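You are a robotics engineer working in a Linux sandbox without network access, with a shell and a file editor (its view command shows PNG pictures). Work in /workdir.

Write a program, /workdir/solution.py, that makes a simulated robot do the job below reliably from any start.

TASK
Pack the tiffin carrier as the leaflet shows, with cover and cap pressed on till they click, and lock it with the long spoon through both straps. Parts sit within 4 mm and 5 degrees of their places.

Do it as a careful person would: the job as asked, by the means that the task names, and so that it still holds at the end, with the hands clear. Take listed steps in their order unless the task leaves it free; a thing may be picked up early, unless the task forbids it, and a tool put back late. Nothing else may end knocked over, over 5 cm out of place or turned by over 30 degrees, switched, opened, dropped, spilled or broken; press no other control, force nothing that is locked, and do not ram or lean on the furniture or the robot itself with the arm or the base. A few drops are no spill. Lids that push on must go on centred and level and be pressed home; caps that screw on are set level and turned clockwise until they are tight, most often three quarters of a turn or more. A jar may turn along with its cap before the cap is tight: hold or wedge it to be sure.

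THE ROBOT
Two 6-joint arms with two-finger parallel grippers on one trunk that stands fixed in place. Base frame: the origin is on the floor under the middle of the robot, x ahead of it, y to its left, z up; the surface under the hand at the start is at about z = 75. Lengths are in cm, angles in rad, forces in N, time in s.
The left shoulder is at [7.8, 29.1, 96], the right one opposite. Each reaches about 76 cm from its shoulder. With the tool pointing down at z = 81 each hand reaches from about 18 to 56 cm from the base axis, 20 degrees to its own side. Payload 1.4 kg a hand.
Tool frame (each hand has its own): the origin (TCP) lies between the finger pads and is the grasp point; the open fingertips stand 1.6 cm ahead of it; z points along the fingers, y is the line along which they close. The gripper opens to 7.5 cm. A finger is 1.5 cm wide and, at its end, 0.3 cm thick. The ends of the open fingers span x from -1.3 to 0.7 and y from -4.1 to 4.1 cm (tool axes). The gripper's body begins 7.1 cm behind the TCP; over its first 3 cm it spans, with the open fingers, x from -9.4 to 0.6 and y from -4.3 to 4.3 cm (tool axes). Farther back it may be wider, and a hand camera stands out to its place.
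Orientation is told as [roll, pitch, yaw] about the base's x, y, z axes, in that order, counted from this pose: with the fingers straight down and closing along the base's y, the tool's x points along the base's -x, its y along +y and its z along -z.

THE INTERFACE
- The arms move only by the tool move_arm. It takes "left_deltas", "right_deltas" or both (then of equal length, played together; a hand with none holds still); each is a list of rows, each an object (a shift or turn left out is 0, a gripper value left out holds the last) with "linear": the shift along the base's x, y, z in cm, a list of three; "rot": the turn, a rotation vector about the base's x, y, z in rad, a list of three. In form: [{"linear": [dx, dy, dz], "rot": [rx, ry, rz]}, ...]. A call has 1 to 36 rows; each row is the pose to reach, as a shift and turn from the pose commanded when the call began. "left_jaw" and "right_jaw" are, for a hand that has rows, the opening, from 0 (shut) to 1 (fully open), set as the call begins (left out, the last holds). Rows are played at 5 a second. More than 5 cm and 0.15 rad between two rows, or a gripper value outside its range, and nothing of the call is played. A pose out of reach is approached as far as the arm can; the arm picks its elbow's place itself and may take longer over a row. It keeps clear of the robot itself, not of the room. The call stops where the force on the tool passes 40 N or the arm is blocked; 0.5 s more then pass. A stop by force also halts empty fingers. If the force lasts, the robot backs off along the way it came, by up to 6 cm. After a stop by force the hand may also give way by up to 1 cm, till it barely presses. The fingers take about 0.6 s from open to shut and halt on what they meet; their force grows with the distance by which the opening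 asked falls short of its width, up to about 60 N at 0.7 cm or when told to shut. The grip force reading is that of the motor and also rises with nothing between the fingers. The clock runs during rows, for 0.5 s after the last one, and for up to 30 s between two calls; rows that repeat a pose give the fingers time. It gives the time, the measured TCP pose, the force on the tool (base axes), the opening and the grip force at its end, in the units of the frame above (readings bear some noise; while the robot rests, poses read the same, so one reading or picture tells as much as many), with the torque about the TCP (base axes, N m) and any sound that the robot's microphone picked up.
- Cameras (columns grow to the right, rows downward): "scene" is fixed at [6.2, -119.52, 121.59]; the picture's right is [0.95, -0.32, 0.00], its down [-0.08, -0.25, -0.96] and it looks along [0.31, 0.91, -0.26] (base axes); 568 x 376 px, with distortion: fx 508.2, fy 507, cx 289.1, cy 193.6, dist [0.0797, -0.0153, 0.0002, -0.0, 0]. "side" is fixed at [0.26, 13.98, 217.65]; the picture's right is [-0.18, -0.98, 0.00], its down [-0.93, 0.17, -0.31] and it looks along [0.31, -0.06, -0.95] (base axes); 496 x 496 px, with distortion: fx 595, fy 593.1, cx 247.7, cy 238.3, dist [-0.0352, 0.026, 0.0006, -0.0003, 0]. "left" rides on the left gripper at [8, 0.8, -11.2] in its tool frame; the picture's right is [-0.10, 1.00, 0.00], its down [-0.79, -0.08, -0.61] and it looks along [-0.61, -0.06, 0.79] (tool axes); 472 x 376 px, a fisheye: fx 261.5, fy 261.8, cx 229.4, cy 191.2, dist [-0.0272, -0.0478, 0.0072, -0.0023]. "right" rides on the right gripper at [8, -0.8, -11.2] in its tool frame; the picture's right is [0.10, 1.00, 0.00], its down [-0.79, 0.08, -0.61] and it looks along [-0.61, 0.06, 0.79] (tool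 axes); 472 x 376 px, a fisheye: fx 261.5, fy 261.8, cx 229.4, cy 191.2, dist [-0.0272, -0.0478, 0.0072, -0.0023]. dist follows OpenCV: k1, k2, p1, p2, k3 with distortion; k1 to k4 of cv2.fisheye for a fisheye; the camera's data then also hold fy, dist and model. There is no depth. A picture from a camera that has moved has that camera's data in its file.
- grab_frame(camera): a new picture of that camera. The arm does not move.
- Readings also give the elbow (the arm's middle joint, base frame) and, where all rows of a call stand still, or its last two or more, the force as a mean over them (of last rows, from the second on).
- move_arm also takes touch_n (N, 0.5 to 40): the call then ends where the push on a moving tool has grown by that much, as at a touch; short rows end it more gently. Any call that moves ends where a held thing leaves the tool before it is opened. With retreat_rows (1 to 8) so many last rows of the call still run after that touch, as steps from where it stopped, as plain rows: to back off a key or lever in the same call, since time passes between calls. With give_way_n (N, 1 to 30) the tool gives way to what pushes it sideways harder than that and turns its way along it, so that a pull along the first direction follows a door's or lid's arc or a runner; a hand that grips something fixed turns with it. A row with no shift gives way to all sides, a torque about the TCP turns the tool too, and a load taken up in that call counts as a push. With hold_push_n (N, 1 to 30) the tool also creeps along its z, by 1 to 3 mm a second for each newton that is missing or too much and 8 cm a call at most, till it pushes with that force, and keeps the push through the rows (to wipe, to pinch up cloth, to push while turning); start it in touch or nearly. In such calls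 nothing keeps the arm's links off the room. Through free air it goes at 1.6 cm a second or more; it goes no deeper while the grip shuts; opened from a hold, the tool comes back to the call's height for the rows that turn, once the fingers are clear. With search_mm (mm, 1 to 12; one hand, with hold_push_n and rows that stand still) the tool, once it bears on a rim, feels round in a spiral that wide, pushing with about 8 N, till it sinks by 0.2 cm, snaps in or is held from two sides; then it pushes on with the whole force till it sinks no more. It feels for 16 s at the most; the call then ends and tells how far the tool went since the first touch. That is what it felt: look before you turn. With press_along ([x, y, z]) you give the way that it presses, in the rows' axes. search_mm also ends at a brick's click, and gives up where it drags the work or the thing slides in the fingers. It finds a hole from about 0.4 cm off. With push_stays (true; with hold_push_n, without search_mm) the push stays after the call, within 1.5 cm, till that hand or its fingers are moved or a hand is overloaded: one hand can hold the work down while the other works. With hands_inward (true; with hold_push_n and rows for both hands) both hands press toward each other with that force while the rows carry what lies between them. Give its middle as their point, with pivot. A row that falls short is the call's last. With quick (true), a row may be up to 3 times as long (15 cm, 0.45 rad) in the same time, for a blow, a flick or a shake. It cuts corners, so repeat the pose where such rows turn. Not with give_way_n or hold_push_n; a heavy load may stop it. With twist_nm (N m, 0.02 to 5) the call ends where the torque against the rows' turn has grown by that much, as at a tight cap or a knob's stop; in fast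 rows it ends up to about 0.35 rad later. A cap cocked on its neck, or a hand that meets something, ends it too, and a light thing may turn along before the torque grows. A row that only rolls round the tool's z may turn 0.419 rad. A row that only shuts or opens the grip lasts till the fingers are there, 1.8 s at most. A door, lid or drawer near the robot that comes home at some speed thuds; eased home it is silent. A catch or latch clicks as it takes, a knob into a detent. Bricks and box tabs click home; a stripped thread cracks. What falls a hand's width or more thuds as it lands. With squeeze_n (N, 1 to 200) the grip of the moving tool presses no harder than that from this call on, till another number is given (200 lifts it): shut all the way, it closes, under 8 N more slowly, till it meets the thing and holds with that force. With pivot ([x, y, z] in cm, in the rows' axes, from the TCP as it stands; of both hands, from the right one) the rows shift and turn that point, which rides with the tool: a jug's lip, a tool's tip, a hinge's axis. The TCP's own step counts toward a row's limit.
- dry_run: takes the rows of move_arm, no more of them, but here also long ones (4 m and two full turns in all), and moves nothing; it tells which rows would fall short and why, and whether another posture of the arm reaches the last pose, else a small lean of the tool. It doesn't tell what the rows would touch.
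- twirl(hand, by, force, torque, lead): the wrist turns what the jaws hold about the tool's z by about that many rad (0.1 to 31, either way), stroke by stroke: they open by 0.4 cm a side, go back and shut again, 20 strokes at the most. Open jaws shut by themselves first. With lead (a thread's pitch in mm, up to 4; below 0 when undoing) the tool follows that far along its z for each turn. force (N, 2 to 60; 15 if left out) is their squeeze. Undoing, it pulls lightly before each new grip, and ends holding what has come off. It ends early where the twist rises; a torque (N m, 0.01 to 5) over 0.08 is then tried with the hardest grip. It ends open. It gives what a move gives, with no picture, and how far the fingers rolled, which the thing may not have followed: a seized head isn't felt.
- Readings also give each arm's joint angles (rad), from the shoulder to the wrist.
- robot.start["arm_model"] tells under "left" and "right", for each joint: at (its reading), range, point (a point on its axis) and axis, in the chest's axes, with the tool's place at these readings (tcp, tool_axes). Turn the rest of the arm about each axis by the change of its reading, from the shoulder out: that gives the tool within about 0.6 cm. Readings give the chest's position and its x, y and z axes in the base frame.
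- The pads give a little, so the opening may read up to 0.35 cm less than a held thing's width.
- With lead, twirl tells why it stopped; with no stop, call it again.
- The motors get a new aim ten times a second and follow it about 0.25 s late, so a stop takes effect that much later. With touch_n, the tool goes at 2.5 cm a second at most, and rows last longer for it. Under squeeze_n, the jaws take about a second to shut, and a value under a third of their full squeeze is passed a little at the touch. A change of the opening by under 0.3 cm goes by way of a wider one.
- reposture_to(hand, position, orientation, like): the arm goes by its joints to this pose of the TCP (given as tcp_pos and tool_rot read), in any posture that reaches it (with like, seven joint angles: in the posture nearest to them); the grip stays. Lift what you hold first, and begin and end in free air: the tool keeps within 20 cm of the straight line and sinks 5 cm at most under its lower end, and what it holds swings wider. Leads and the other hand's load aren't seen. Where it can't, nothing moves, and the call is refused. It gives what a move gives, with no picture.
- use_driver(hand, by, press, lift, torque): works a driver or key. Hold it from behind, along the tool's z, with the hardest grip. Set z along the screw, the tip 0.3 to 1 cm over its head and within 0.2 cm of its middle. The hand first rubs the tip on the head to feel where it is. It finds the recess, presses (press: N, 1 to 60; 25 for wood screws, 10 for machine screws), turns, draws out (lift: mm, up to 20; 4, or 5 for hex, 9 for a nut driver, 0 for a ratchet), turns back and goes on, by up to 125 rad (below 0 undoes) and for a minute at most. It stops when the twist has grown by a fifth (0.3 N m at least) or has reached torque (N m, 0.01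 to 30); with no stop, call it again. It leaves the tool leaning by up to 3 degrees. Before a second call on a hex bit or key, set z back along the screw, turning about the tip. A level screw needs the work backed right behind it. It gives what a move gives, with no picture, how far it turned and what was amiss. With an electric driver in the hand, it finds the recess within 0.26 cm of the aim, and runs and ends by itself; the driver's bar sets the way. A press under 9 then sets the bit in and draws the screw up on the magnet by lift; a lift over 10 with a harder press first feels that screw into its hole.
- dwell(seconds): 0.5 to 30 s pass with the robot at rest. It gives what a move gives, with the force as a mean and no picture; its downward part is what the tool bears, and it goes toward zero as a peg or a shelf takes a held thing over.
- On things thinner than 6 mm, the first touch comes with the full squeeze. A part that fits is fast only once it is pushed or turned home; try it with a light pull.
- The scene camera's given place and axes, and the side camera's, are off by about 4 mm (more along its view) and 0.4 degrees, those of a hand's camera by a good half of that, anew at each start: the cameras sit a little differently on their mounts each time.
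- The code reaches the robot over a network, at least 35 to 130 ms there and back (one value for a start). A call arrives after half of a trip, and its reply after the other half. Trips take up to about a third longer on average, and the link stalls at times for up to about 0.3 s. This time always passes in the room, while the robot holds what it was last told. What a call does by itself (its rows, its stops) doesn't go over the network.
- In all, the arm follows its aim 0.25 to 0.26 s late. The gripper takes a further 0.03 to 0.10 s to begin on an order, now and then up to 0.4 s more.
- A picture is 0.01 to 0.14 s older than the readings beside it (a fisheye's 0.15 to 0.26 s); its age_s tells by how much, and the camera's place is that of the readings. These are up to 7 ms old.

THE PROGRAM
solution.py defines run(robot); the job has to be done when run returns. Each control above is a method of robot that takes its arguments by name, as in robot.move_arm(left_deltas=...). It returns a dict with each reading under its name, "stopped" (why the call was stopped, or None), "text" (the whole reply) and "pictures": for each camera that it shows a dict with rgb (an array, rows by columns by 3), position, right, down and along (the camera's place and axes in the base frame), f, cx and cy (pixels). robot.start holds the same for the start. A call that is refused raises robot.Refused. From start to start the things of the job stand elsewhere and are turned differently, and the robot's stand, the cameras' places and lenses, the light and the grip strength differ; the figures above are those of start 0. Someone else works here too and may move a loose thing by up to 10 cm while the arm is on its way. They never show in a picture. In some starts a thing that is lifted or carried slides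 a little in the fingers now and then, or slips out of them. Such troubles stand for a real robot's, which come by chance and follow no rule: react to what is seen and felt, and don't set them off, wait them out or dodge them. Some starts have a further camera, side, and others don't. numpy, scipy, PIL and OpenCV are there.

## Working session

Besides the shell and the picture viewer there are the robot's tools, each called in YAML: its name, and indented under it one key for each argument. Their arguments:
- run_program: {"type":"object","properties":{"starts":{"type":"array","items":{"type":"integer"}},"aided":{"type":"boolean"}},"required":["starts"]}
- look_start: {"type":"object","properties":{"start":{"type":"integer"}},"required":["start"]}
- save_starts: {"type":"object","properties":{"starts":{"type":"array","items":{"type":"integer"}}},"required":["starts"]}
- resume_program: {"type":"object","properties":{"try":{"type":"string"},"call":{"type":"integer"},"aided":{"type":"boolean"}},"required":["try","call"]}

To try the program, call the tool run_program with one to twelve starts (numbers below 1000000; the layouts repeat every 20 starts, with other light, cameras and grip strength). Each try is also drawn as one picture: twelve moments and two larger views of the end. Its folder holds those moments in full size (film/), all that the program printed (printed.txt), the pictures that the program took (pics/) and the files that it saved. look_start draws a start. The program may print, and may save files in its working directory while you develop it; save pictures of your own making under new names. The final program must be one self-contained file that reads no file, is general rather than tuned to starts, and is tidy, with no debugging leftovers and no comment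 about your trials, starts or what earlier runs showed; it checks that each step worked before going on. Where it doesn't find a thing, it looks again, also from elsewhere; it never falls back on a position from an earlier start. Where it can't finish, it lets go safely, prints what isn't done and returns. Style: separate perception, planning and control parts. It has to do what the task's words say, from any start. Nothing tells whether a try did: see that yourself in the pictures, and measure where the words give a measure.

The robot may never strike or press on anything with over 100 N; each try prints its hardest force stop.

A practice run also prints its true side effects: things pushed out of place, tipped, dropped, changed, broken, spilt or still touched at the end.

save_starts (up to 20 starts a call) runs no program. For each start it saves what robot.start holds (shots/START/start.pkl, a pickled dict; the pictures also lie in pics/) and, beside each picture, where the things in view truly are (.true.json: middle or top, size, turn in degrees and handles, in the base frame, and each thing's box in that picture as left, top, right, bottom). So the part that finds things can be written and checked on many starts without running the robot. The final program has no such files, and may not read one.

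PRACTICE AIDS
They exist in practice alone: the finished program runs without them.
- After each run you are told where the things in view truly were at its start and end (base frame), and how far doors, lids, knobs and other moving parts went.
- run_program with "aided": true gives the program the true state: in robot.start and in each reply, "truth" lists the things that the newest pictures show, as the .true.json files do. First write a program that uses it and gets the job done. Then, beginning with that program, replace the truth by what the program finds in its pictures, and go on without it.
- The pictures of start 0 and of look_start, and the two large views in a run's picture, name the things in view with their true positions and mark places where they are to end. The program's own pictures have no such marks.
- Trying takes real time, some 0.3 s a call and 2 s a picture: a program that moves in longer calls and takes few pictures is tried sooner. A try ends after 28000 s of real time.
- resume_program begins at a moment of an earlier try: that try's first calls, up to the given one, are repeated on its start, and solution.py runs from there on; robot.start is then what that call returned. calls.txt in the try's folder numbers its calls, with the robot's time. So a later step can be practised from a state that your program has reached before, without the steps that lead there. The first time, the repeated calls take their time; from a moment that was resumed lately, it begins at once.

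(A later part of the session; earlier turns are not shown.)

```bash
cd /workdir; cat src/d_fit.py src/f_world.py
```

```text
# ======================================================================================
# Perception 2: pictures, and fitting a shape's edges to a picture.
# ======================================================================================

def colour_levels(rgb):
    """How much each pixel is of each named colour; axis -1 follows ANY, DARK, ORANGE and so on."""
    log = np.log(np.maximum(rgb, 0) + 12.0)
    r, g, b = log[..., 0], log[..., 1], log[..., 2]
    return np.stack([0 * r, -(r + g) / 2, r - 0.6 * g - 0.4 * b, g - r, b - r, r - g, 1.6 * g - 0.6 * r - b, r - b], -1)


class Picture:
    def __init__(self, camera, data):
        self.camera = camera
        self.raw = np.asarray(data['rgb'], np.float32)
        self.rgb = cv2.GaussianBlur(self.raw, (0, 0), 0.55)
        self.smooth = cv2.GaussianBlur(self.raw, (0, 0), 1.0)
        self.focal = np.array([data['f'], data.get('fy', data['f'])], float)
        self.centre = np.array([data['cx'], data['cy']], float)
        self.dist = np.concatenate([np.asarray(data.get('dist', []), float), np.zeros(5)])
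        self.fisheye = data.get('model') == 'fisheye'
        u, _, v = np.linalg.svd(np.array([data['right'], data['down'], data['along']], float).T)
        self.given = pose(data['position'], u @ v)
        grain = np.linalg.norm(self.rgb[:, 2:] - self.rgb[:, :-2], axis=-1)[self.rgb[:, 1:-1].min(-1) > 40]
        self.noise = max(0.4, 0.3 * float(np.percentile(grain, 35))) if grain.size else 1.0
        logs = np.log(self.rgb[:230:3, ::3].reshape(-1, 3) + 12)
        pale = (np.ptp(logs, axis=1) < 0.3) & (logs.mean(1) > np.log(102)) & (logs.max(1) < np.log(262))
        self.white = np.median(logs[pale], 0) if pale.sum() > 200 else np.full(3, np.log(165), np.float32)

    def project(self, points):
        x, y, z = points[..., 0], points[..., 1], points[..., 2]
        k = self.dist
        if self.fisheye:
            r = np.hypot(x, y) + 1e-9
            angle = np.minimum(np.arctan2(r, z), 1.25)
            t = angle * angle
            scale = angle * (1 + t * (k[0] + t * (k[1] + t * (k[2] + t * k[3])))) / r
            a, b = x * scale, y * scale
        else:
            z = np.maximum(z, 1e-3)
            a, b = np.clip(x / z, -1.2, 1.2), np.clip(y / z, -1.2, 1.2)
            t = a * a + b * b
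            scale = 1 + t * (k[0] + t * (k[1] + t * k[4]))
            a, b = (a * scale + 2 * k[2] * a * b + k[3] * (t + 2 * a * a),
                    b * scale + k[2] * (t + 2 * b * b) + 2 * k[3] * a * b)
        return np.stack([a, b], -1) * self.focal + self.centre

    def holds(self, pixels, margin=4):
        height, width = self.rgb.shape[:2]
        inside = (pixels > margin).all(-1) & (pixels[..., 0] < width - 1 - margin) & (pixels[..., 1] < height - 1 - margin)
        if self.fisheye:
            inside &= np.linalg.norm((pixels - self.centre) / self.focal, axis=-1) < 0.915 - margin / self.focal[0]
        return inside

    def sample(self, pixels, image=None):
        image = self.rgb if image is None else image
        flat = np.ascontiguousarray(pixels.reshape(pixels.shape[0], -1, 2), np.float32)
        values = cv2.remap(image, flat, None, cv2.INTER_CUBIC, borderMode=cv2.BORDER_REPLICATE)
        return values.reshape(pixels.shape[:-1] + image.shape[2:])

    def tones(self, rgb):
        log = np.log(np.maximum(rgb, 0) + 12) - self.white
        return np.stack([log[..., 0] - log[..., 1], log[..., 1] - log[..., 2], log.max(-1)], -1)

    def likeness(self, shape, relative, hidden):
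        """How well the colours agree with the shape's, in its least agreeing patch that is in sight."""
        eye, likeness = inverse(relative)[:3, 3], 1.0
        for patch in shape.patches:
            at = apply(relative, patch.points)
            pixels = self.project(at)
            seen = patch.facing(eye) & self.holds(pixels) & ~shape.hides(patch.points, eye) & ~hidden(at)
            if seen.sum() >= 6:
                likeness = min(likeness, float(patch.likeness(self.tones(self.sample(pixels[seen][None]))).mean()))
        return likeness


class Scan:
    """The edges that a picture shows across each edge point of a shape, within some pixels (coarser ones close by)."""
    STEP, KEPT, CLUTTER, FINEST = 0.5, 5, 0.12, 17.0

    def __init__(self, picture, edges, relative, reach):
        at = apply(relative, edges.points)
        pixels = picture.project(at)
        slope = np.stack([(picture.project(at + 0.01 * axis) - pixels) / 0.01 for axis in relative[:3, :3].T], -1)
        tangent = np.einsum('nij,nj->ni', slope, edges.along)
        scale = np.linalg.norm(slope, axis=(1, 2)) / np.sqrt(2)
        usable = picture.holds(pixels) & (np.linalg.norm(tangent, axis=1) > 0.22 * scale)
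        self.edges, self.pixels, slope = edges[usable], pixels[usable], slope[usable]
        self.count = len(self.edges)
        if self.count < 6:
            self.count = 0
            return
        tangent = unit(tangent[usable])
        normal = tangent[:, ::-1] * (1, -1)
        pull = np.einsum('nij,ni->nj', slope, normal)
        side = np.where((pull * self.edges.outward).sum(1) < 0, -1.0, 1.0)[:, None]
        coarse = np.maximum(scale[usable] / self.FINEST, 1)[:, None]
        self.normal, pull = normal * side * coarse, pull * side / coarse
        self.jacobian = np.hstack([pull, np.cross(self.edges.points, pull)])
        self.weight = self.edges.weight * min(1.0, float(np.median(scale[usable])) / 9.0)
        self._find(picture, tangent, reach)

    def _find(self, picture, tangent, reach):
        offsets = np.arange(-reach - 2.5, reach + 2.6, self.STEP)
        lines = self.pixels[:, None] + offsets[None, :, None] * self.normal[:, None]
        profile = sum(picture.sample(lines + t * tangent[:, None]) for t in (-1.3, 0, 1.3)) / 3
        size = np.linalg.norm(profile[:, 5:-3] - profile[:, 3:-5], axis=-1)
        levels = np.take_along_axis(colour_levels(profile), self.edges.colour[:, None, None], -1)[..., 0]
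        drop = levels[:, 1:-7] - levels[:, 7:-1]
        fitting = np.where(self.edges.colour[:, None] == ANY, 1.0, np.clip(drop / 0.12, 0, 1))
        left, middle, right = size[:, :-2], size[:, 1:-1], size[:, 2:]
        ratio = (middle / (2.2 * picture.noise)) ** 3
        contrast = middle / (profile[:, 5:-5].mean(-1) + 25)
        strength = ratio / (1 + ratio) * contrast / (contrast + 0.05) * fitting[:, 1:-1]
        strength = np.where((middle >= left) & (middle > right), strength, 0)
        place = offsets[5:-5] + self.STEP * 0.5 * (left - right) / np.minimum(left - 2 * middle + right, -1e-6)
        best = np.argsort(-strength, axis=1)[:, :max(self.KEPT, int(reach * 0.6))]
        self.strength = np.take_along_axis(strength, best, 1)
        self.place = np.where(self.strength > 0, np.take_along_axis(place, best, 1), 99.0)

    def match(self, shifts, width):
        """For shifts (..., points): the support that each found edge gives each point."""
        return self.strength * np.exp(-0.5 * ((shifts[..., None] - self.place) / width) ** 2)

    def score(self, support):
        return (np.log1p(support.sum(-1) / self.CLUTTER) * self.weight).sum(-1)

    def climb(self, twists, mean, stiffness, widths):
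        """Moves each trial twist uphill; returns the twists, their scores and their information."""
        for width in widths:
            support = self.match(twists @ self.jacobian.T, width)
            total = support.sum(-1)
            target = (support * self.place).sum(-1) / (total + 1e-12)
            trust = TRUST * self.weight * total / (total + self.CLUTTER) / width ** 2
            information = (self.jacobian.T * trust[:, None]) @ self.jacobian
            force = (trust * target) @ self.jacobian + stiffness @ mean
            twists = np.linalg.solve(information + stiffness, force[..., None])[..., 0]
        off = twists - mean
        scores = TRUST * self.score(self.match(twists @ self.jacobian.T, widths[-1])) - 0.5 * ((off @ stiffness) * off).sum(1)
        return twists, scores, information

    def promising(self, mean, spread, reach, rng, count):
        """The best of many twists drawn from the prior."""
        draws = rng.standard_normal((2500, 6)) * rng.uniform(0.4, 1.3, (2500, 1))
        twists = mean + draws @ np.linalg.cholesky(spread + 1e-12 * np.eye(6)).T
        grid = np.arange(-reach - 4, reach + 4.1, self.STEP)
        table = np.log1p(self.match(grid[:, None] + np.zeros(self.count), 1.0 + reach / 16).sum(-1) / self.CLUTTER) * self.weight
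        index = np.clip(np.rint((twists @ self.jacobian.T - grid[0]) / self.STEP), 0, len(grid) - 1).astype(int)
        scores = TRUST * table[index, np.arange(self.count)].sum(1) - 0.25 * (draws ** 2).sum(1)
        return np.vstack([mean, twists[np.argsort(-scores)[:count]]])


TRUST = 0.5


class Fit:
    """A shape's pose in a camera's axes, what the picture tells of it, and how well its edges agree."""

    def __init__(self, relative, information, scan, twist, score):
        self.relative, self.information, self.scan, self.score = relative, information, scan, score
        self.hits = np.minimum(scan.match(scan.jacobian @ twist, 0.75).max(-1) / 0.55, 1)
        self.count = scan.count

    def share(self, group=None):
        chosen = np.ones(self.count, bool) if group is None else self.scan.edges.group == group
        weight = self.scan.edges.weight[chosen]
        return float((self.hits[chosen] * weight).sum() / (weight.sum() + 2.0))


def fit_shape(picture, shape, expected, spread, hidden=None):
    """Finds the shape near its expected pose; spread is the covariance of a twist of that pose."""
    def scan_at(relative, reach):
        edges = shape.edges(inverse(relative)[:3, 3])
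        if hidden is not None:
            edges = edges[~hidden(apply(relative, edges.points))]
        return Scan(picture, edges, relative, reach)

    stiffness = np.linalg.inv(spread + 1e-10 * np.eye(6))
    scan = scan_at(expected, 3)
    if not scan.count:
        return None
    sway = np.sqrt(((scan.jacobian @ spread) * scan.jacobian).sum(1))
    reach = int(np.clip(2.8 * np.percentile(sway, 85) + 2, 3, 26))
    rng = np.random.default_rng(0)
    relative = expected
    for reach, count in ([(reach, 24), (6, 8)] if reach > 8 else [(reach, 12)]) + [(3, 0)]:
        scan = scan_at(relative, reach)
        if not scan.count:
            return None
        mean = twist_between(relative, expected)
        if count == 0:
            trials, widths = np.zeros((1, 6)), (0.8, 0.6, 0.5, 0.5, 0.5)
        elif relative is expected:
            trials, widths = scan.promising(mean, spread, reach, rng, count), (2.2, 1.8, 1.4, 1.1, 0.9, 0.7, 0.7)[reach < 6:]
        else:
            near = np.linalg.inv(stiffness + scan.jacobian.T @ scan.jacobian / (scan.count * 1.5))
            trials, widths = scan.promising(np.zeros(6), near, reach, rng, count), (1.4, 1.1, 0.9, 0.7, 0.7)
        twists, scores, information = scan.climb(trials, mean, stiffness, widths)
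        best = int(np.argmax(scores))
        relative = twisted(relative, twists[best])
    return Fit(relative, information[best], scan, twists[best], float(scores[best]))


# ======================================================================================
# Perception 3: one Kalman filter for the arms' hidden errors and the poses of all things.
# ======================================================================================

HANDS = ('left', 'right')


def spread_of(shift, rise, tilt, yaw):
    return np.diag(np.square([shift, shift, rise, tilt, tilt, yaw]))


class Posture:
    """What an arm reads at one moment, and the side from which each joint came."""

    def __init__(self, joints, side, opening, load=0.0):
        self.joints, self.side, self.opening, self.load = np.array(joints), np.array(side), opening, load


class View:
    """A hand camera's picture with the postures of both arms."""

    def __init__(self, picture, postures):
        self.picture, self.hand, self.postures = picture, picture.camera, postures


class World:
    """Poses are kept in the axes of a parent: the room (None), a hand or another thing."""
    OFFSET, SAG, PLAY, DRIFT, MOUNT, BASE = (slice(6 * i, 6 * i + 6) for i in range(6))
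    ERRORS = np.array([[0, 0, 0, 0, 0, 0], [0, 0.8, 1.0, 1.8, 4, 0], [-2.6, -1.0, -0.6, -0.4, -1.4, -0.4],
                       [0, 0, 0, 0, 0, 0], [0, 0, 0, -3, 0, 0], [0, 0, 0, 0, -15, 0]]).ravel() * 1e-3
    DOUBTS = np.array([[10, 10, 10, 35, 30, 42], [0, 0.7, 0.8, 2.5, 2.5, 2.5], [0.5, 0.5, 0.5, 0.6, 0.6, 0.6],
                       [0.8, 0.8, 1, 1.3, 1.3, 1.3], [170, 170, 200, 4, 4, 4], [1100, 800, 500, 5, 7, 0]]).ravel() * 1e-3
    FLOOR = spread_of(0.025, 0.04, 0.005, 0.004)

    def __init__(self, kinematics, mounts, postures):
        self.kinematics, self.mounts, self.postures = kinematics, mounts, dict(postures)
        self.errors = {hand: self.ERRORS.copy() for hand in HANDS}
        self.index = {hand: slice(36 * i, 36 * i + 36) for i, hand in enumerate(HANDS)}
        self.index.update({name: slice(72 + 6 * i, 78 + 6 * i) for i, name in enumerate(SHAPES)})
        self.spread = np.diag(np.concatenate([self.DOUBTS, self.DOUBTS, np.zeros(6 * len(SHAPES))]) ** 2)
        self.local, self.parent = {}, {}
        for hand in HANDS:
            ahead = pose(kinematics[hand].base + (32, 0, -11), TOOL_DOWN)
            self.postures[hand] = Posture(kinematics[hand].solve(ahead), np.zeros(6), 0)
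            self.tell(None, hand, ahead, (0.4, 0.4, 0.4, 1, 1, 1))
        self.postures = dict(postures)

    def copy(self):
        other = copy.copy(self)
        other.postures = dict(self.postures)
        other.errors = {hand: errors.copy() for hand, errors in self.errors.items()}
        other.spread, other.local, other.parent = self.spread.copy(), dict(self.local), dict(self.parent)
        return other

    def adopt(self, other):
        self.__dict__.update(other.__dict__)

    def assume(self, postures):
        """The arms are now in these postures; the unexplained part of their errors fades with the way gone."""
        for hand, posture in postures.items():
            way = np.linalg.norm(posture.joints - self.postures[hand].joints)
            kept = np.exp(-way / 0.4 - (0.08 if way > 1e-4 else 0))
            drift = np.arange(len(self.spread))[self.index[hand]][self.DRIFT]
            self.errors[hand][self.DRIFT] *= kept
            self.spread[drift] *= kept
            self.spread[:, drift] *= kept
            self.spread[drift, drift] += (1 - kept ** 2) * self.DOUBTS[self.DRIFT] ** 2
            self.postures[hand] = posture

    def _causes(self, hand, posture):
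        torques = self.kinematics[hand].weight_torques(posture.joints, posture.load)
        return np.hstack([np.eye(6), np.diag(torques), np.diag(posture.side), np.eye(6)])

    def joint_error(self, hand, posture=None):
        return self._causes(hand, posture or self.postures[hand]) @ self.errors[hand][:24]

    def true_joints(self, hand):
        return self.postures[hand].joints + self.joint_error(hand)

    def mount(self, hand):
        return twisted(self.mounts[hand], self.errors[hand][self.MOUNT])

    def stand(self, hand):
        """Carries poses from the axes of the arm's own model into the room."""
        foot = pose(self.kinematics[hand].base)
        return twisted(foot, self.errors[hand][self.BASE]) @ inverse(foot)

    def pose(self, name):
        """The pose in the room of a thing or a hand."""
        if name is None:
            return np.eye(4)
        if name in HANDS:
            return self.stand(name) @ self.kinematics[name].tool(self.true_joints(name))
        return self.pose(self.parent[name]) @ self.local[name]

    def camera(self, hand):
        return self.pose(hand) @ self.mount(hand)

    def _slope(self, name):
        """How the twist of a pose follows from the filter's unknowns."""
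        if name in self.local:
            slope = adjoint(inverse(self.local[name])) @ self._slope(self.parent[name])
            slope[:, self.index[name]] += np.eye(6)
            return slope
        slope = np.zeros((6, len(self.spread)))
        if name is not None:
            arm, joints, own = self.kinematics[name], self.true_joints(name), slope[:, self.index[name]]
            own[:, :24] = arm.jacobian(joints) @ self._causes(name, self.postures[name])
            own[:, self.BASE] = adjoint(inverse(arm.tool(joints)) @ pose(arm.base))
        return slope

    def _between(self, base, name):
        relative = inverse(self.pose(base)) @ self.pose(name)
        return relative, self._slope(name) - adjoint(inverse(relative)) @ self._slope(base)

    def between(self, base, name):
        """A thing's pose in the axes of another, with its covariance."""
        relative, slope = self._between(base, name)
        return relative, slope @ self.spread @ slope.T

    def _from_camera(self, hand, name):
        relative, slope = self._between(hand, name)
        relative = inverse(self.mount(hand)) @ relative
        slope[:, self.index[hand]][:, self.MOUNT] -= adjoint(inverse(relative))
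        return relative, slope

    def put(self, name, local, spread, parent=None):
        """Starts a thing afresh."""
        index = self.index[name]
        self.spread[index] = self.spread[:, index] = 0
        self.spread[index, index] = spread
        self.local[name], self.parent[name] = local, parent

    def revise(self, name, change):
        """Changes a thing's estimate by a pose in its own axes, for another that looks much the same."""
        lever, index = adjoint(inverse(change)), self.index[name]
        self.local[name] = self.local[name] @ change
        self.spread[index] = lever @ self.spread[index]
        self.spread[:, index] = self.spread[:, index] @ lever.T

    def over_boards(self, points):
        """How far inside the nearest board's edge each point is."""
        inside = np.full(np.shape(points)[:-1], -np.inf)
        for board in BOARDS:
            if board in self.local:
                off = np.abs(apply(inverse(self.local[board]), points)[..., :2]) - BOARD_HALF
                inside = np.maximum(inside, -np.linalg.norm(np.maximum(off, 0), axis=-1) - np.minimum(off.max(-1), 0))
        return inside

    def board_corners(self):
        return np.array([apply(self.local[board], SHAPES[board].solids[0].points) for board in BOARDS])

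    def beyond_boards(self, points):
        """How far each point is beyond the far edges of the boards."""
        ends = self.board_corners()
        order = np.argsort(ends[:, :, 1].mean(1))
        return points[..., 0] - np.interp(points[..., 1], ends[order, :, 1].mean(1), ends[order, :, 0].max(1))

    def before_boards(self, points):
        """How far each point is short of the boards' near edge, where the table soon ends."""
        return self.board_corners()[..., 0].min() - points[..., 0]

    def rest_pose(self, name, place):
        """How a thing would rest here; None where it may lean on a board's edge."""
        inside = self.over_boards(apply(place, X[None] * ([[-8], [7]] if name == 'spoon' else 0)))
        level = upright((*place[:2, 3], TABLE + BOARD * (inside.min() > 1.0)), yaw_of(place))
        if name in BOARDS or (name == 'frame' and inside.min() <= 1.0):
            return upright((*place[:2, 3], TABLE), yaw_of(place))
        if name == 'spoon' and place[2, 3] > TABLE + SPOON_REST - 0.45:
            return upright((*place[:2, 3], TABLE + SPOON_REST), yaw_of(place))
        if inside.min() <= 1.0 and inside.max() >= -RADII[name] - 0.7:
            return None
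        return level @ SPOON_LYING if name == 'spoon' else level

    def settle(self, name):
        """Takes in that a thing rests on the table or a board, a cap or pot perhaps on its side or head, unless it plainly does not."""
        place, spread = self.between(None, name)
        rest, quarters = self.rest_pose(name, place), round(2 * tilt_of(place) / np.pi) * (name in ROLLING)
        if rest is None:
            return
        askew = quarters * np.pi / 2 - tilt_of(place)
        if quarters:
            tipped = turn(askew * unit(np.cross(Z, place[:3, 2]))) @ place[:3, :3]
            rest = pose(rest[:3, 3] + Z * (RADII[name], HEIGHTS[name])[quarters - 1], tipped)
        up = place[2, :3]
        if -1.5 < place[2, 3] - rest[2, 3] < 0.1 + 3 * np.sqrt(up @ spread[:3, :3] @ up) and abs(askew) < (0.25 if quarters else 0.15):
            self.tell(None, name, rest, (9, 9, 0.03, 0.003, 0.003, 9), place[:3, :3].T)

    def lower(self, name, doubt):
        """A thing has dropped onto what is below it, within this many cm of straight down."""
        place = upright((*self.pose(name)[:2, 3], TABLE), yaw_of(self.pose(name)))
        rest = self.rest_pose(name, place)
        self.put(name, place if rest is None else rest, spread_of(doubt, doubt / 3, doubt / 10, doubt / 5))

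    def topmost(self, name):
        """The highest of the parts that stand on a thing, or the thing itself."""
        return max([name] + [self.topmost(child) for child in self.children(name) if child != 'spoon'], key=lambda part: self.pose(part)[2, 3])

    def children(self, name):
        return [child for child, parent in self.parent.items() if parent == name]

    def held(self):
        return [name for name, parent in self.parent.items() if parent in HANDS]

    def attach(self, name, parent):
        """From now on the thing rides with this parent."""
        relative, slope = self._between(parent, name)
        change = np.eye(len(self.spread))
        change[self.index[name]] = slope
        self.spread = change @ self.spread @ change.T
        self.local[name], self.parent[name] = relative, parent

    def shake(self, name, size):
        """The thing may have slid or rocked by about this many cm, in the fingers or on what it stands on."""
        if self.parent[name] in HANDS:
            lever = adjoint(inverse(self.local[name]))
            spread = lever @ spread_of(size, size, size / 4, size / 4) @ lever.T
        else:
            spread = spread_of(size, size / 3, size / 12, size / 5)
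        self.spread[self.index[name], self.index[name]] += spread

    def _correct(self, slope, pull, shrink):
        cross = self.spread @ slope.T
        step = cross @ pull
        self.spread -= cross @ shrink @ cross.T
        self.spread = (self.spread + self.spread.T) / 2
        for hand in HANDS:
            self.errors[hand] += step[self.index[hand]]
        for name in self.local:
            self.local[name] = twisted(self.local[name], step[self.index[name]])

    def tell(self, base, name, relative, doubts, axes=np.eye(3)):
        """Takes in that a thing has this pose in the axes of another, with a doubt for its shift along and its turn about each of some axes."""
        expected, slope = self._between(base, name)
        noise = adjoint(pose(0 * Z, axes)) * doubts
        shrink = np.linalg.inv(slope @ self.spread @ slope.T + noise @ noise.T)
        self._correct(slope, shrink @ twist_between(expected, relative), shrink)

    def hider(self, hand, but=None):
        """Tells which points, in the camera's axes, lie behind a gripper or a thing."""
        camera = self.camera(hand)
        blockers = [(Shape([], hand_solids(self.postures[h].opening)[:7 if h == hand else None]), self.pose(h)) for h in HANDS]
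        blockers += [(SHAPES[name], self.pose(name)) for name in self.local if name != but and name not in BOARDS]

        def hidden(points):
            behind = np.zeros(len(points), bool)
            for shape, place in blockers:
                seen_from = inverse(place) @ camera
                behind |= shape.hides(apply(seen_from, points), seen_from[:3, 3], margin=0.2)
            return behind
        return hidden

    def fit(self, view, name):
        """Fits a thing where the filter expects it; None if too little of it would be in sight."""
        expected, slope = self._from_camera(view.hand, name)
        margin = -250 if name in BOARDS else -70
        if expected[2, 3] < 0 or not view.picture.holds(view.picture.project(expected[:3, 3]), margin):
            return None
        spread = slope @ self.spread @ slope.T + self.FLOOR
        hidden = self.hider(view.hand, name)
        fit = fit_shape(view.picture, SHAPES[name], expected, spread, hidden)
        if fit is None or fit.count < 20:
            return None
        off = twist_between(expected, fit.relative)
        fit.surprise = float(off @ np.linalg.solve(spread, off))
        fit.likeness = view.picture.likeness(SHAPES[name], fit.relative, hidden)
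        return fit

    def accept(self, view, name, fit):
        expected, slope = self._from_camera(view.hand, name)
        spread = slope @ self.spread @ slope.T + self.FLOOR
        pull = np.linalg.solve(spread, twist_between(expected, fit.relative))
        self._correct(slope, pull, np.linalg.solve(np.eye(6) + fit.information @ spread, fit.information))
```

```bash
cd /workdir; cat src/g_find.py
```

```text
# ======================================================================================
# Perception 4: searching whole pictures for a thing, and testing each lead in all views.
# ======================================================================================

def edge_field(rgb, seen, blur):
    """A picture's edges as complex numbers of doubled direction."""
    log = np.log(rgb + 25)
    slope = cv2.Sobel(log, -1, 0, 1, scale=0.25) + 1j * cv2.Sobel(log, -1, 1, 0, scale=0.25)
    doubled = (slope * slope).mean(-1)
    field = doubled / (np.abs(doubled) + 0.05 ** 2) * seen
    return (cv2.GaussianBlur(field.real, (0, 0), blur) + 1j * cv2.GaussianBlur(field.imag, (0, 0), blur)).astype(np.complex64)


class Layer:
    """A picture laid onto a level plane."""

    def __init__(self, picture, camera, z, step, nearer=0.0):
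        self.picture, self.step = picture, step
        self.places = np.stack(np.meshgrid(np.arange(14, 74, step), camera[1, 3] + np.arange(-42, 42, step), [z], indexing='ij'), -1)[:, :, 0]
        self.rays = self.places - camera[:3, 3]
        pixels = picture.project((self.rays - nearer * unit(self.rays * (1, 1, 0))) @ camera[:3, :3])
        self.seen = picture.holds(pixels) & (np.linalg.norm(self.rays, axis=-1) < -3.2 * self.rays[..., 2])
        self.rgb = np.maximum(picture.sample(pixels, picture.smooth), 0)

    def edges(self, blur):
        return edge_field(self.rgb, self.seen, blur)

    def colour(self, patch):
        return (patch.likeness(self.picture.tones(self.rgb)) * self.seen).astype(np.float32)

    def uprights(self):
        """Edges that run toward the point under the camera, as those of upright things do."""
        across = -np.exp(-2j * np.arctan2(self.rays[..., 1], self.rays[..., 0]))
        return cv2.dilate((self.edges(0.7) * across).real.astype(np.float32), np.ones((3, 3)))


def gathered(field, offsets, factors):
    """At each place, the mean of the field at some offsets (in cells) from it."""
    offsets = np.rint(offsets[:, :2]).astype(int)
    pad = np.abs(offsets).max()
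    padded, (rows, columns) = np.pad(field, pad), field.shape
    total = sum(f * padded[i:i + rows, j:j + columns] for (i, j), f in zip(offsets + pad, factors))
    return total.real / len(offsets)


def leads_in(picture, camera, name, top, floor, allowed):
    """The two likeliest poses of a thing, known by its topmost part, at allowed places; in the camera's axes, each with a score."""
    shape, step = SHAPES[top], 0.6 if name in BOARDS else 0.3
    points, normals = shape.sketch
    level = floor + (seat_height(top) - seat_height(name) if top != name else 0)
    layer = Layer(picture, camera, level + points[0, 2], step)
    edges = layer.edges(1.3 if name in BOARDS else 0.7)
    patches = [patch for patch in shape.patches if patch.normals[0, 2] > 0.5]
    colours = [Layer(picture, camera, level + patch.points[0, 2], step).colour(patch) for patch in patches]

    def score_at(yaw):
        R = turn(Z * yaw).T / step
        factors = np.exp(-2j * (np.arctan2(normals[:, 1], normals[:, 0]) + yaw)).astype(np.complex64)
        score = np.maximum(gathered(edges, points @ R, factors), 0)
        for patch, colour in zip(patches, colours):
            score *= gathered(colour, patch.points @ R, itertools.repeat(1))
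        return score

    if name == 'frame':
        plate, yaws = cv2.dilate(score_at(0), np.ones((3, 3))), np.arange(0, np.pi, 0.1)
        straps = np.mean([Layer(picture, camera, TABLE + z, step).uprights() for z in np.arange(2, 14, 2.2)], 0)
        offsets = [turn(Z * yaw)[:, 0] * np.mean(STRAP_FACES) / step for yaw in yaws]
        scores = [plate * np.minimum(gathered(straps, o[None], [1]), gathered(straps, -o[None], [1])) for o in offsets]
    else:
        yaws = np.arange(0, np.pi if name in BOARDS else 2 * np.pi if name == 'spoon' else 0.01, 0.07)
        scores = [score_at(yaw) for yaw in yaws]
    best, headings, leads = np.max(scores, 0) * allowed(layer.places), np.argmax(scores, 0), []
    if name in TINS:
        best *= 0.4 + cv2.blur(Layer(picture, camera, floor + 1.2, step, TIN_RADIUS).colour(shape.patches[-1]), (3, 3))
    for _ in range(2):
        cell = np.unravel_index(np.argmax(best), best.shape)
        place = layer.places[cell]
        leads.append((float(best[cell]), inverse(camera) @ upright((place[0], place[1], floor), yaws[headings[cell]])))
        best[np.linalg.norm(layer.places - place, axis=-1) < (15 if name in BOARDS else 3)] = 0
    return leads


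def tumbled_leads(picture, camera, name, middles, attitudes):
    """The likeliest poses of a round part that has its middle at one of some places and one of some attitudes; as above."""
    shape, to_camera, leads = SHAPES[name], inverse(camera), []
    edges = edge_field(picture.rgb, 1, 1.2)
    colours = [patch.likeness(picture.tones(picture.smooth)) for patch in shape.patches]
    middles = apply(to_camera, middles)
    middles = middles[picture.holds(picture.project(middles), 12)]
    cells = np.unique(np.round(unit(middles) / 0.25), axis=0, return_inverse=True)[1].ravel()
    for group in (middles[cells == cell] for cell in np.unique(cells)):
        centre, pixels = group.mean(0), picture.project(group)
        sizes = np.linalg.norm(centre) / np.linalg.norm(group, axis=1)[:, None, None]

        def under(image, relative, points):
            at = pixels[:, None] + sizes * (picture.project(apply(relative, points)) - picture.project(centre))
            return image[tuple(np.clip(np.rint(at[..., 1 - i]).astype(int), 0, image.shape[i] - 1) for i in (0, 1))]
        for attitude in attitudes:
            relative = pose(centre, to_camera[:3, :3] @ attitude) @ pose(-Z * HEIGHTS[name] / 2)
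            eye = inverse(relative)[:3, 3]
            outline = shape.edges(eye)[::2]
            along = np.subtract(*(picture.project(apply(relative, outline.points + step * outline.along)) for step in (0.01, 0)))
            turned = -np.exp(-2j * np.arctan2(along[:, 0], along[:, 1])) * outline.weight
            score = np.maximum((under(edges, relative, outline.points) @ turned).real, 0) / (outline.weight.sum() + 8)
            facing = [patch.facing(eye) for patch in shape.patches]
            score *= np.min([under(colour, relative, patch.points[seen]).mean(1) for colour, patch, seen
                             in zip(colours, shape.patches, facing) if seen.any()], 0)
            leads.append((float(score.max()), shifted(relative, group[np.argmax(score)] - centre)))
    return [(score, relative @ side) for score, relative in sorted(leads, key=lambda lead: -lead[0])[:2] for side in (np.eye(4), overturn(name))]


def attitudes_at(*tilts):
    """Turns that tip the upright axis by these angles, toward all sides."""
    return [turn(tilt * side) for tilt in tilts for side in ring(1, 0, max(1, round(16 * np.sin(tilt))))]


GOOD, LIKELY, SURE = 0.55, 0.15, 0.55


def agreement(fit):
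    """From 0 to 1: how well a fit's edges agree with the picture and its pose with what was expected."""
    return 0.0 if fit is None else fit.share() * min(1.0, 25 / (fit.surprise + 1e-9))


def quality(fit):
    """The same, counting the colours too."""
    return 0.0 if fit is None else agreement(fit) * min(1.0, fit.likeness / 0.4)


def take_in(world, view, name, least):
    """Fits a thing where it is expected and accepts the fit if it agrees well enough."""
    fit = world.fit(view, name)
    if agreement(fit) > least:
        world.accept(view, name, fit)
    return fit


class Finder:
    MOST_LEADS = 10

    def __init__(self, world):
        self.world = world

    def find(self, name, views, near=None, least=LIKELY):
        """Takes over the result of a search if enough speaks for it; tells whether so."""
        evidence, found = self.search(name, views, near)
        if evidence > least:
            self.world.adopt(found)
        return evidence > least

    def search(self, name, views, near=None, dropped=False):
        """Searches the views for a thing, if need be only around a place. Returns the evidence for the best find, and the world with it."""
        world, best, most, explained = self.world, None, 0.0, []
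        top = world.topmost(name) if name in world.local else name
        inside = dropped and self.in_carrier(name, world.pose(name)[:3, 3], 7)
        leads = self._leads(views, leads_in, [(name, top, *ground) for ground in self._grounds(name, near, inside)])
        if dropped and name in ROLLING:
            leads += self._leads(views, tumbled_leads, [(name, *lair) for lair in self._lairs(name, near, inside)])
        for view, relative in leads:
            if sum(self._same(trial, name, view, relative) for trial in explained) >= 2:
                continue
            trial = world.copy()
            evidence = self._test(trial, name, top, view, relative, views)
            if evidence > 0.5:
                explained.append(trial)
            if evidence > most and (name in world.local or name != 'spoon' or trial.over_boards(spines(name, trial.pose(name)[None])).min() > 2):
                best, most = trial, evidence
        if best is not None:
            if dropped and name == 'cap' and self._right_way_round(best, views) < 0:
                best.revise(name, overturn(name))
            best.settle(name)
            best.assume(self.world.postures)
        return most, best

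    @staticmethod
    def _right_way_round(world, views):
        """How much speaks for the cap lying as it is thought to: only its hollow side shows an inner rim."""
        votes = 0.0
        for view in views:
            world.assume(view.postures)
            fit = world.fit(view, 'cap')
            facing = unit(inverse(fit.relative)[:3, 3])[2] if agreement(fit) > GOOD else 0.0
            if abs(facing) > 0.45:
                relative = fit.relative @ overturn('cap') if facing > 0 else fit.relative
                hollow = fit_shape(view.picture, SHAPES['cap'], relative, spread_of(0.1, 0.1, 0.03, 0.001), world.hider(view.hand, 'cap'))
                if hollow is not None:
                    votes += facing * (0.55 - hollow.share(EARS)) * np.sum(hollow.scan.edges.group == EARS)
        return votes

    def _leads(self, views, search, cases):
        world, leads = self.world.copy(), []
        for view, case in itertools.product(views, cases):
            world.assume(view.postures)
            leads += [(score, view, relative) for score, relative in search(view.picture, world.camera(view.hand), *case) if score > 0.02]
        return [lead[1:] for lead in sorted(leads, key=lambda lead: -lead[0])[:self.MOST_LEADS]]

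    def in_carrier(self, name, places, margin=0):
        """Whether a part at each place would be in or on the carrier, which has to be ready for it."""
        world = self.world
        ready = name in SEATS and all(world.parent.get(part) == SEATS[part][0] for part in ORDER[:ORDER.index(name)])
        reach = 8 if name == 'spoon' else 4.5 if name in ROLLING else 3
        return ready & (np.linalg.norm(places[..., :2] - world.pose('frame')[:2, 3], axis=-1) < reach + margin)

    def _grounds(self, name, near, inside):
        """The heights at which a thing may stand, each with a test of the places where it may."""
        floors = [0 if name in BOARDS else SPOON_REST if name == 'spoon' else BOARD / 2] + [0.75] * (name == 'spoon' and near is not None)
        grounds = [(TABLE + floor, functools.partial(self._allowed, name, near)) for floor in floors]
        if inside:
            seat = self.world.pose('frame')[2, 3] + seat_height(name)
            highest = STRAP_TOP - TIN_EARS[0] - seat_height(name) if name in TINS else 0 if name == 'spoon' else 2
            grounds += [(seat + rise, functools.partial(self.in_carrier, name)) for rise in np.arange(0, highest + 1, 2)]
        return grounds

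    def _lairs(self, name, near, inside):
        """Where the middle of a part may be that lies on its side, on its head, or anyhow in the top tin; each with those attitudes."""
        world, frame = self.world, self.world.pose('frame')[:3, 3]
        places = corners(np.arange(18, 74, 0.4), np.arange(-64, 64, 0.4), (TABLE,))
        places = places[np.linalg.norm(places - frame, axis=1) > PLATE_RADIUS]
        if near is not None:
            places = places[np.linalg.norm(places[:, :2] - near[:2], axis=1) < 22]
        places[:, 2] += BOARD * (world.over_boards(places) > 0)
        lairs = [(places + Z * RADII[name], attitudes_at(np.pi / 2)), (places + Z * HEIGHTS[name] / 2, attitudes_at(np.pi))]
        if inside:
            places = frame + corners(*[np.arange(-4, 4.1, 0.35)] * 2, seat_height('bread') + np.arange(1.0, 5.1, 0.6))
            lairs.append((places[self.in_carrier(name, places)], attitudes_at(*np.arange(1, 9) * np.pi / 8)))
        return lairs

    def _allowed(self, name, near, places):
        world = self.world
        allowed = np.ones(places.shape[:-1], bool)
        for other in world.local:
            rivals = (other in BOARDS) == (name in BOARDS) if near is None else name == 'frame' and other in EARED
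            if rivals and other not in ('spoon', name) and world.parent[other] is None:
                allowed &= np.linalg.norm(places[..., :2] - world.pose(other)[:2, 3], axis=-1) > RADII.get(other, 15)
        if name in BOARDS:
            return allowed
        if near is not None:
            return (np.linalg.norm(places[..., :2] - near[:2], axis=-1) < 20) & (world.beyond_boards(places) < 7)
        return allowed & (world.over_boards(places) > 2 if name == 'spoon' and name not in world.local else world.beyond_boards(places) < 4.5)

    @staticmethod
    def _same(trial, name, view, relative):
        trial.assume(view.postures)
        apart = trial.camera(view.hand) @ relative - trial.pose(name)
        return np.linalg.norm(apart[:2, 3]) < 3.5 and np.linalg.norm(apart[:3, 2]) < 0.5

    def _test(self, trial, name, top, view, relative, views):
        """Takes a lead for true and sums up how much the views speak for or against it."""
        trial.assume(view.postures)
        place = trial.camera(view.hand) @ relative
        trial.put(name, place, self._doubt(trial, name, place))
        trial.tell(view.hand, name, inverse(trial.pose(view.hand)) @ place, (0.9, 0.9, 1.5, 1, 1, 0.15))
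        if name in EARED or name == 'frame':
            self._turn_to_ears(trial, name, view)
        evidence = 0.0
        for other in sorted(views, key=lambda v: np.linalg.norm(v.picture.given[:3, 3] - place[:3, 3]) * (v is not view)):
            trial.assume(other.postures)
            for part in dict.fromkeys((top, name)):
                fit = trial.fit(other, part)
                if quality(fit) > GOOD:
                    trial.accept(other, part, fit)
                elif other is view and part == top:
                    return 0.0
                if fit is not None:
                    merit = 2 * (quality(fit) - 0.72) if name == 'spoon' else quality(fit) - 0.48
                    evidence += merit * min(2 if name in ROLLING else 1, fit.scan.weight.sum() / 40)
        return evidence

    @staticmethod
    def _doubt(world, name, place):
        rest = world.rest_pose(name, place)
        if tilt_of(place) > 0.2:
            return spread_of(10, 10, 0.25, 0.001)
        if name in BOARDS:
            return spread_of(10, 0.02, 0.001, 1)
        if name == 'spoon':
            return spread_of(10, 0.05, 0.005, 1) if abs(place[2, 3] - TABLE - SPOON_REST) < 0.1 else spread_of(10, 0.5, 0.08, 1)
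        level = rest is not None and abs(rest[2, 3] - place[2, 3]) < 0.6
        return spread_of(10, 0.5 if place[2, 3] < TABLE + 1 else 0.9, 0.02 if level else 0.2, 0.001 if name in ROUND else 1)

    @staticmethod
    def _turn_to_ears(trial, name, view):
        fit = trial.fit(view, name)
        if fit is None:
            return
        hidden, spread = trial.hider(view.hand, name), spread_of(0.1, 0.1, 0.015, 0.12)
        fits = [fit_shape(view.picture, SHAPES[name], fit.relative @ upright((0, 0, 0), yaw), spread, hidden)
                for yaw in np.arange(12) * np.pi / 12]
        best = max(filter(None, fits), key=lambda f: f.share() + f.share(EARS), default=fit)
        trial.revise(name, upright((0, 0, 0), yaw_of(inverse(trial.pose(name)) @ trial.camera(view.hand) @ best.relative)))
```

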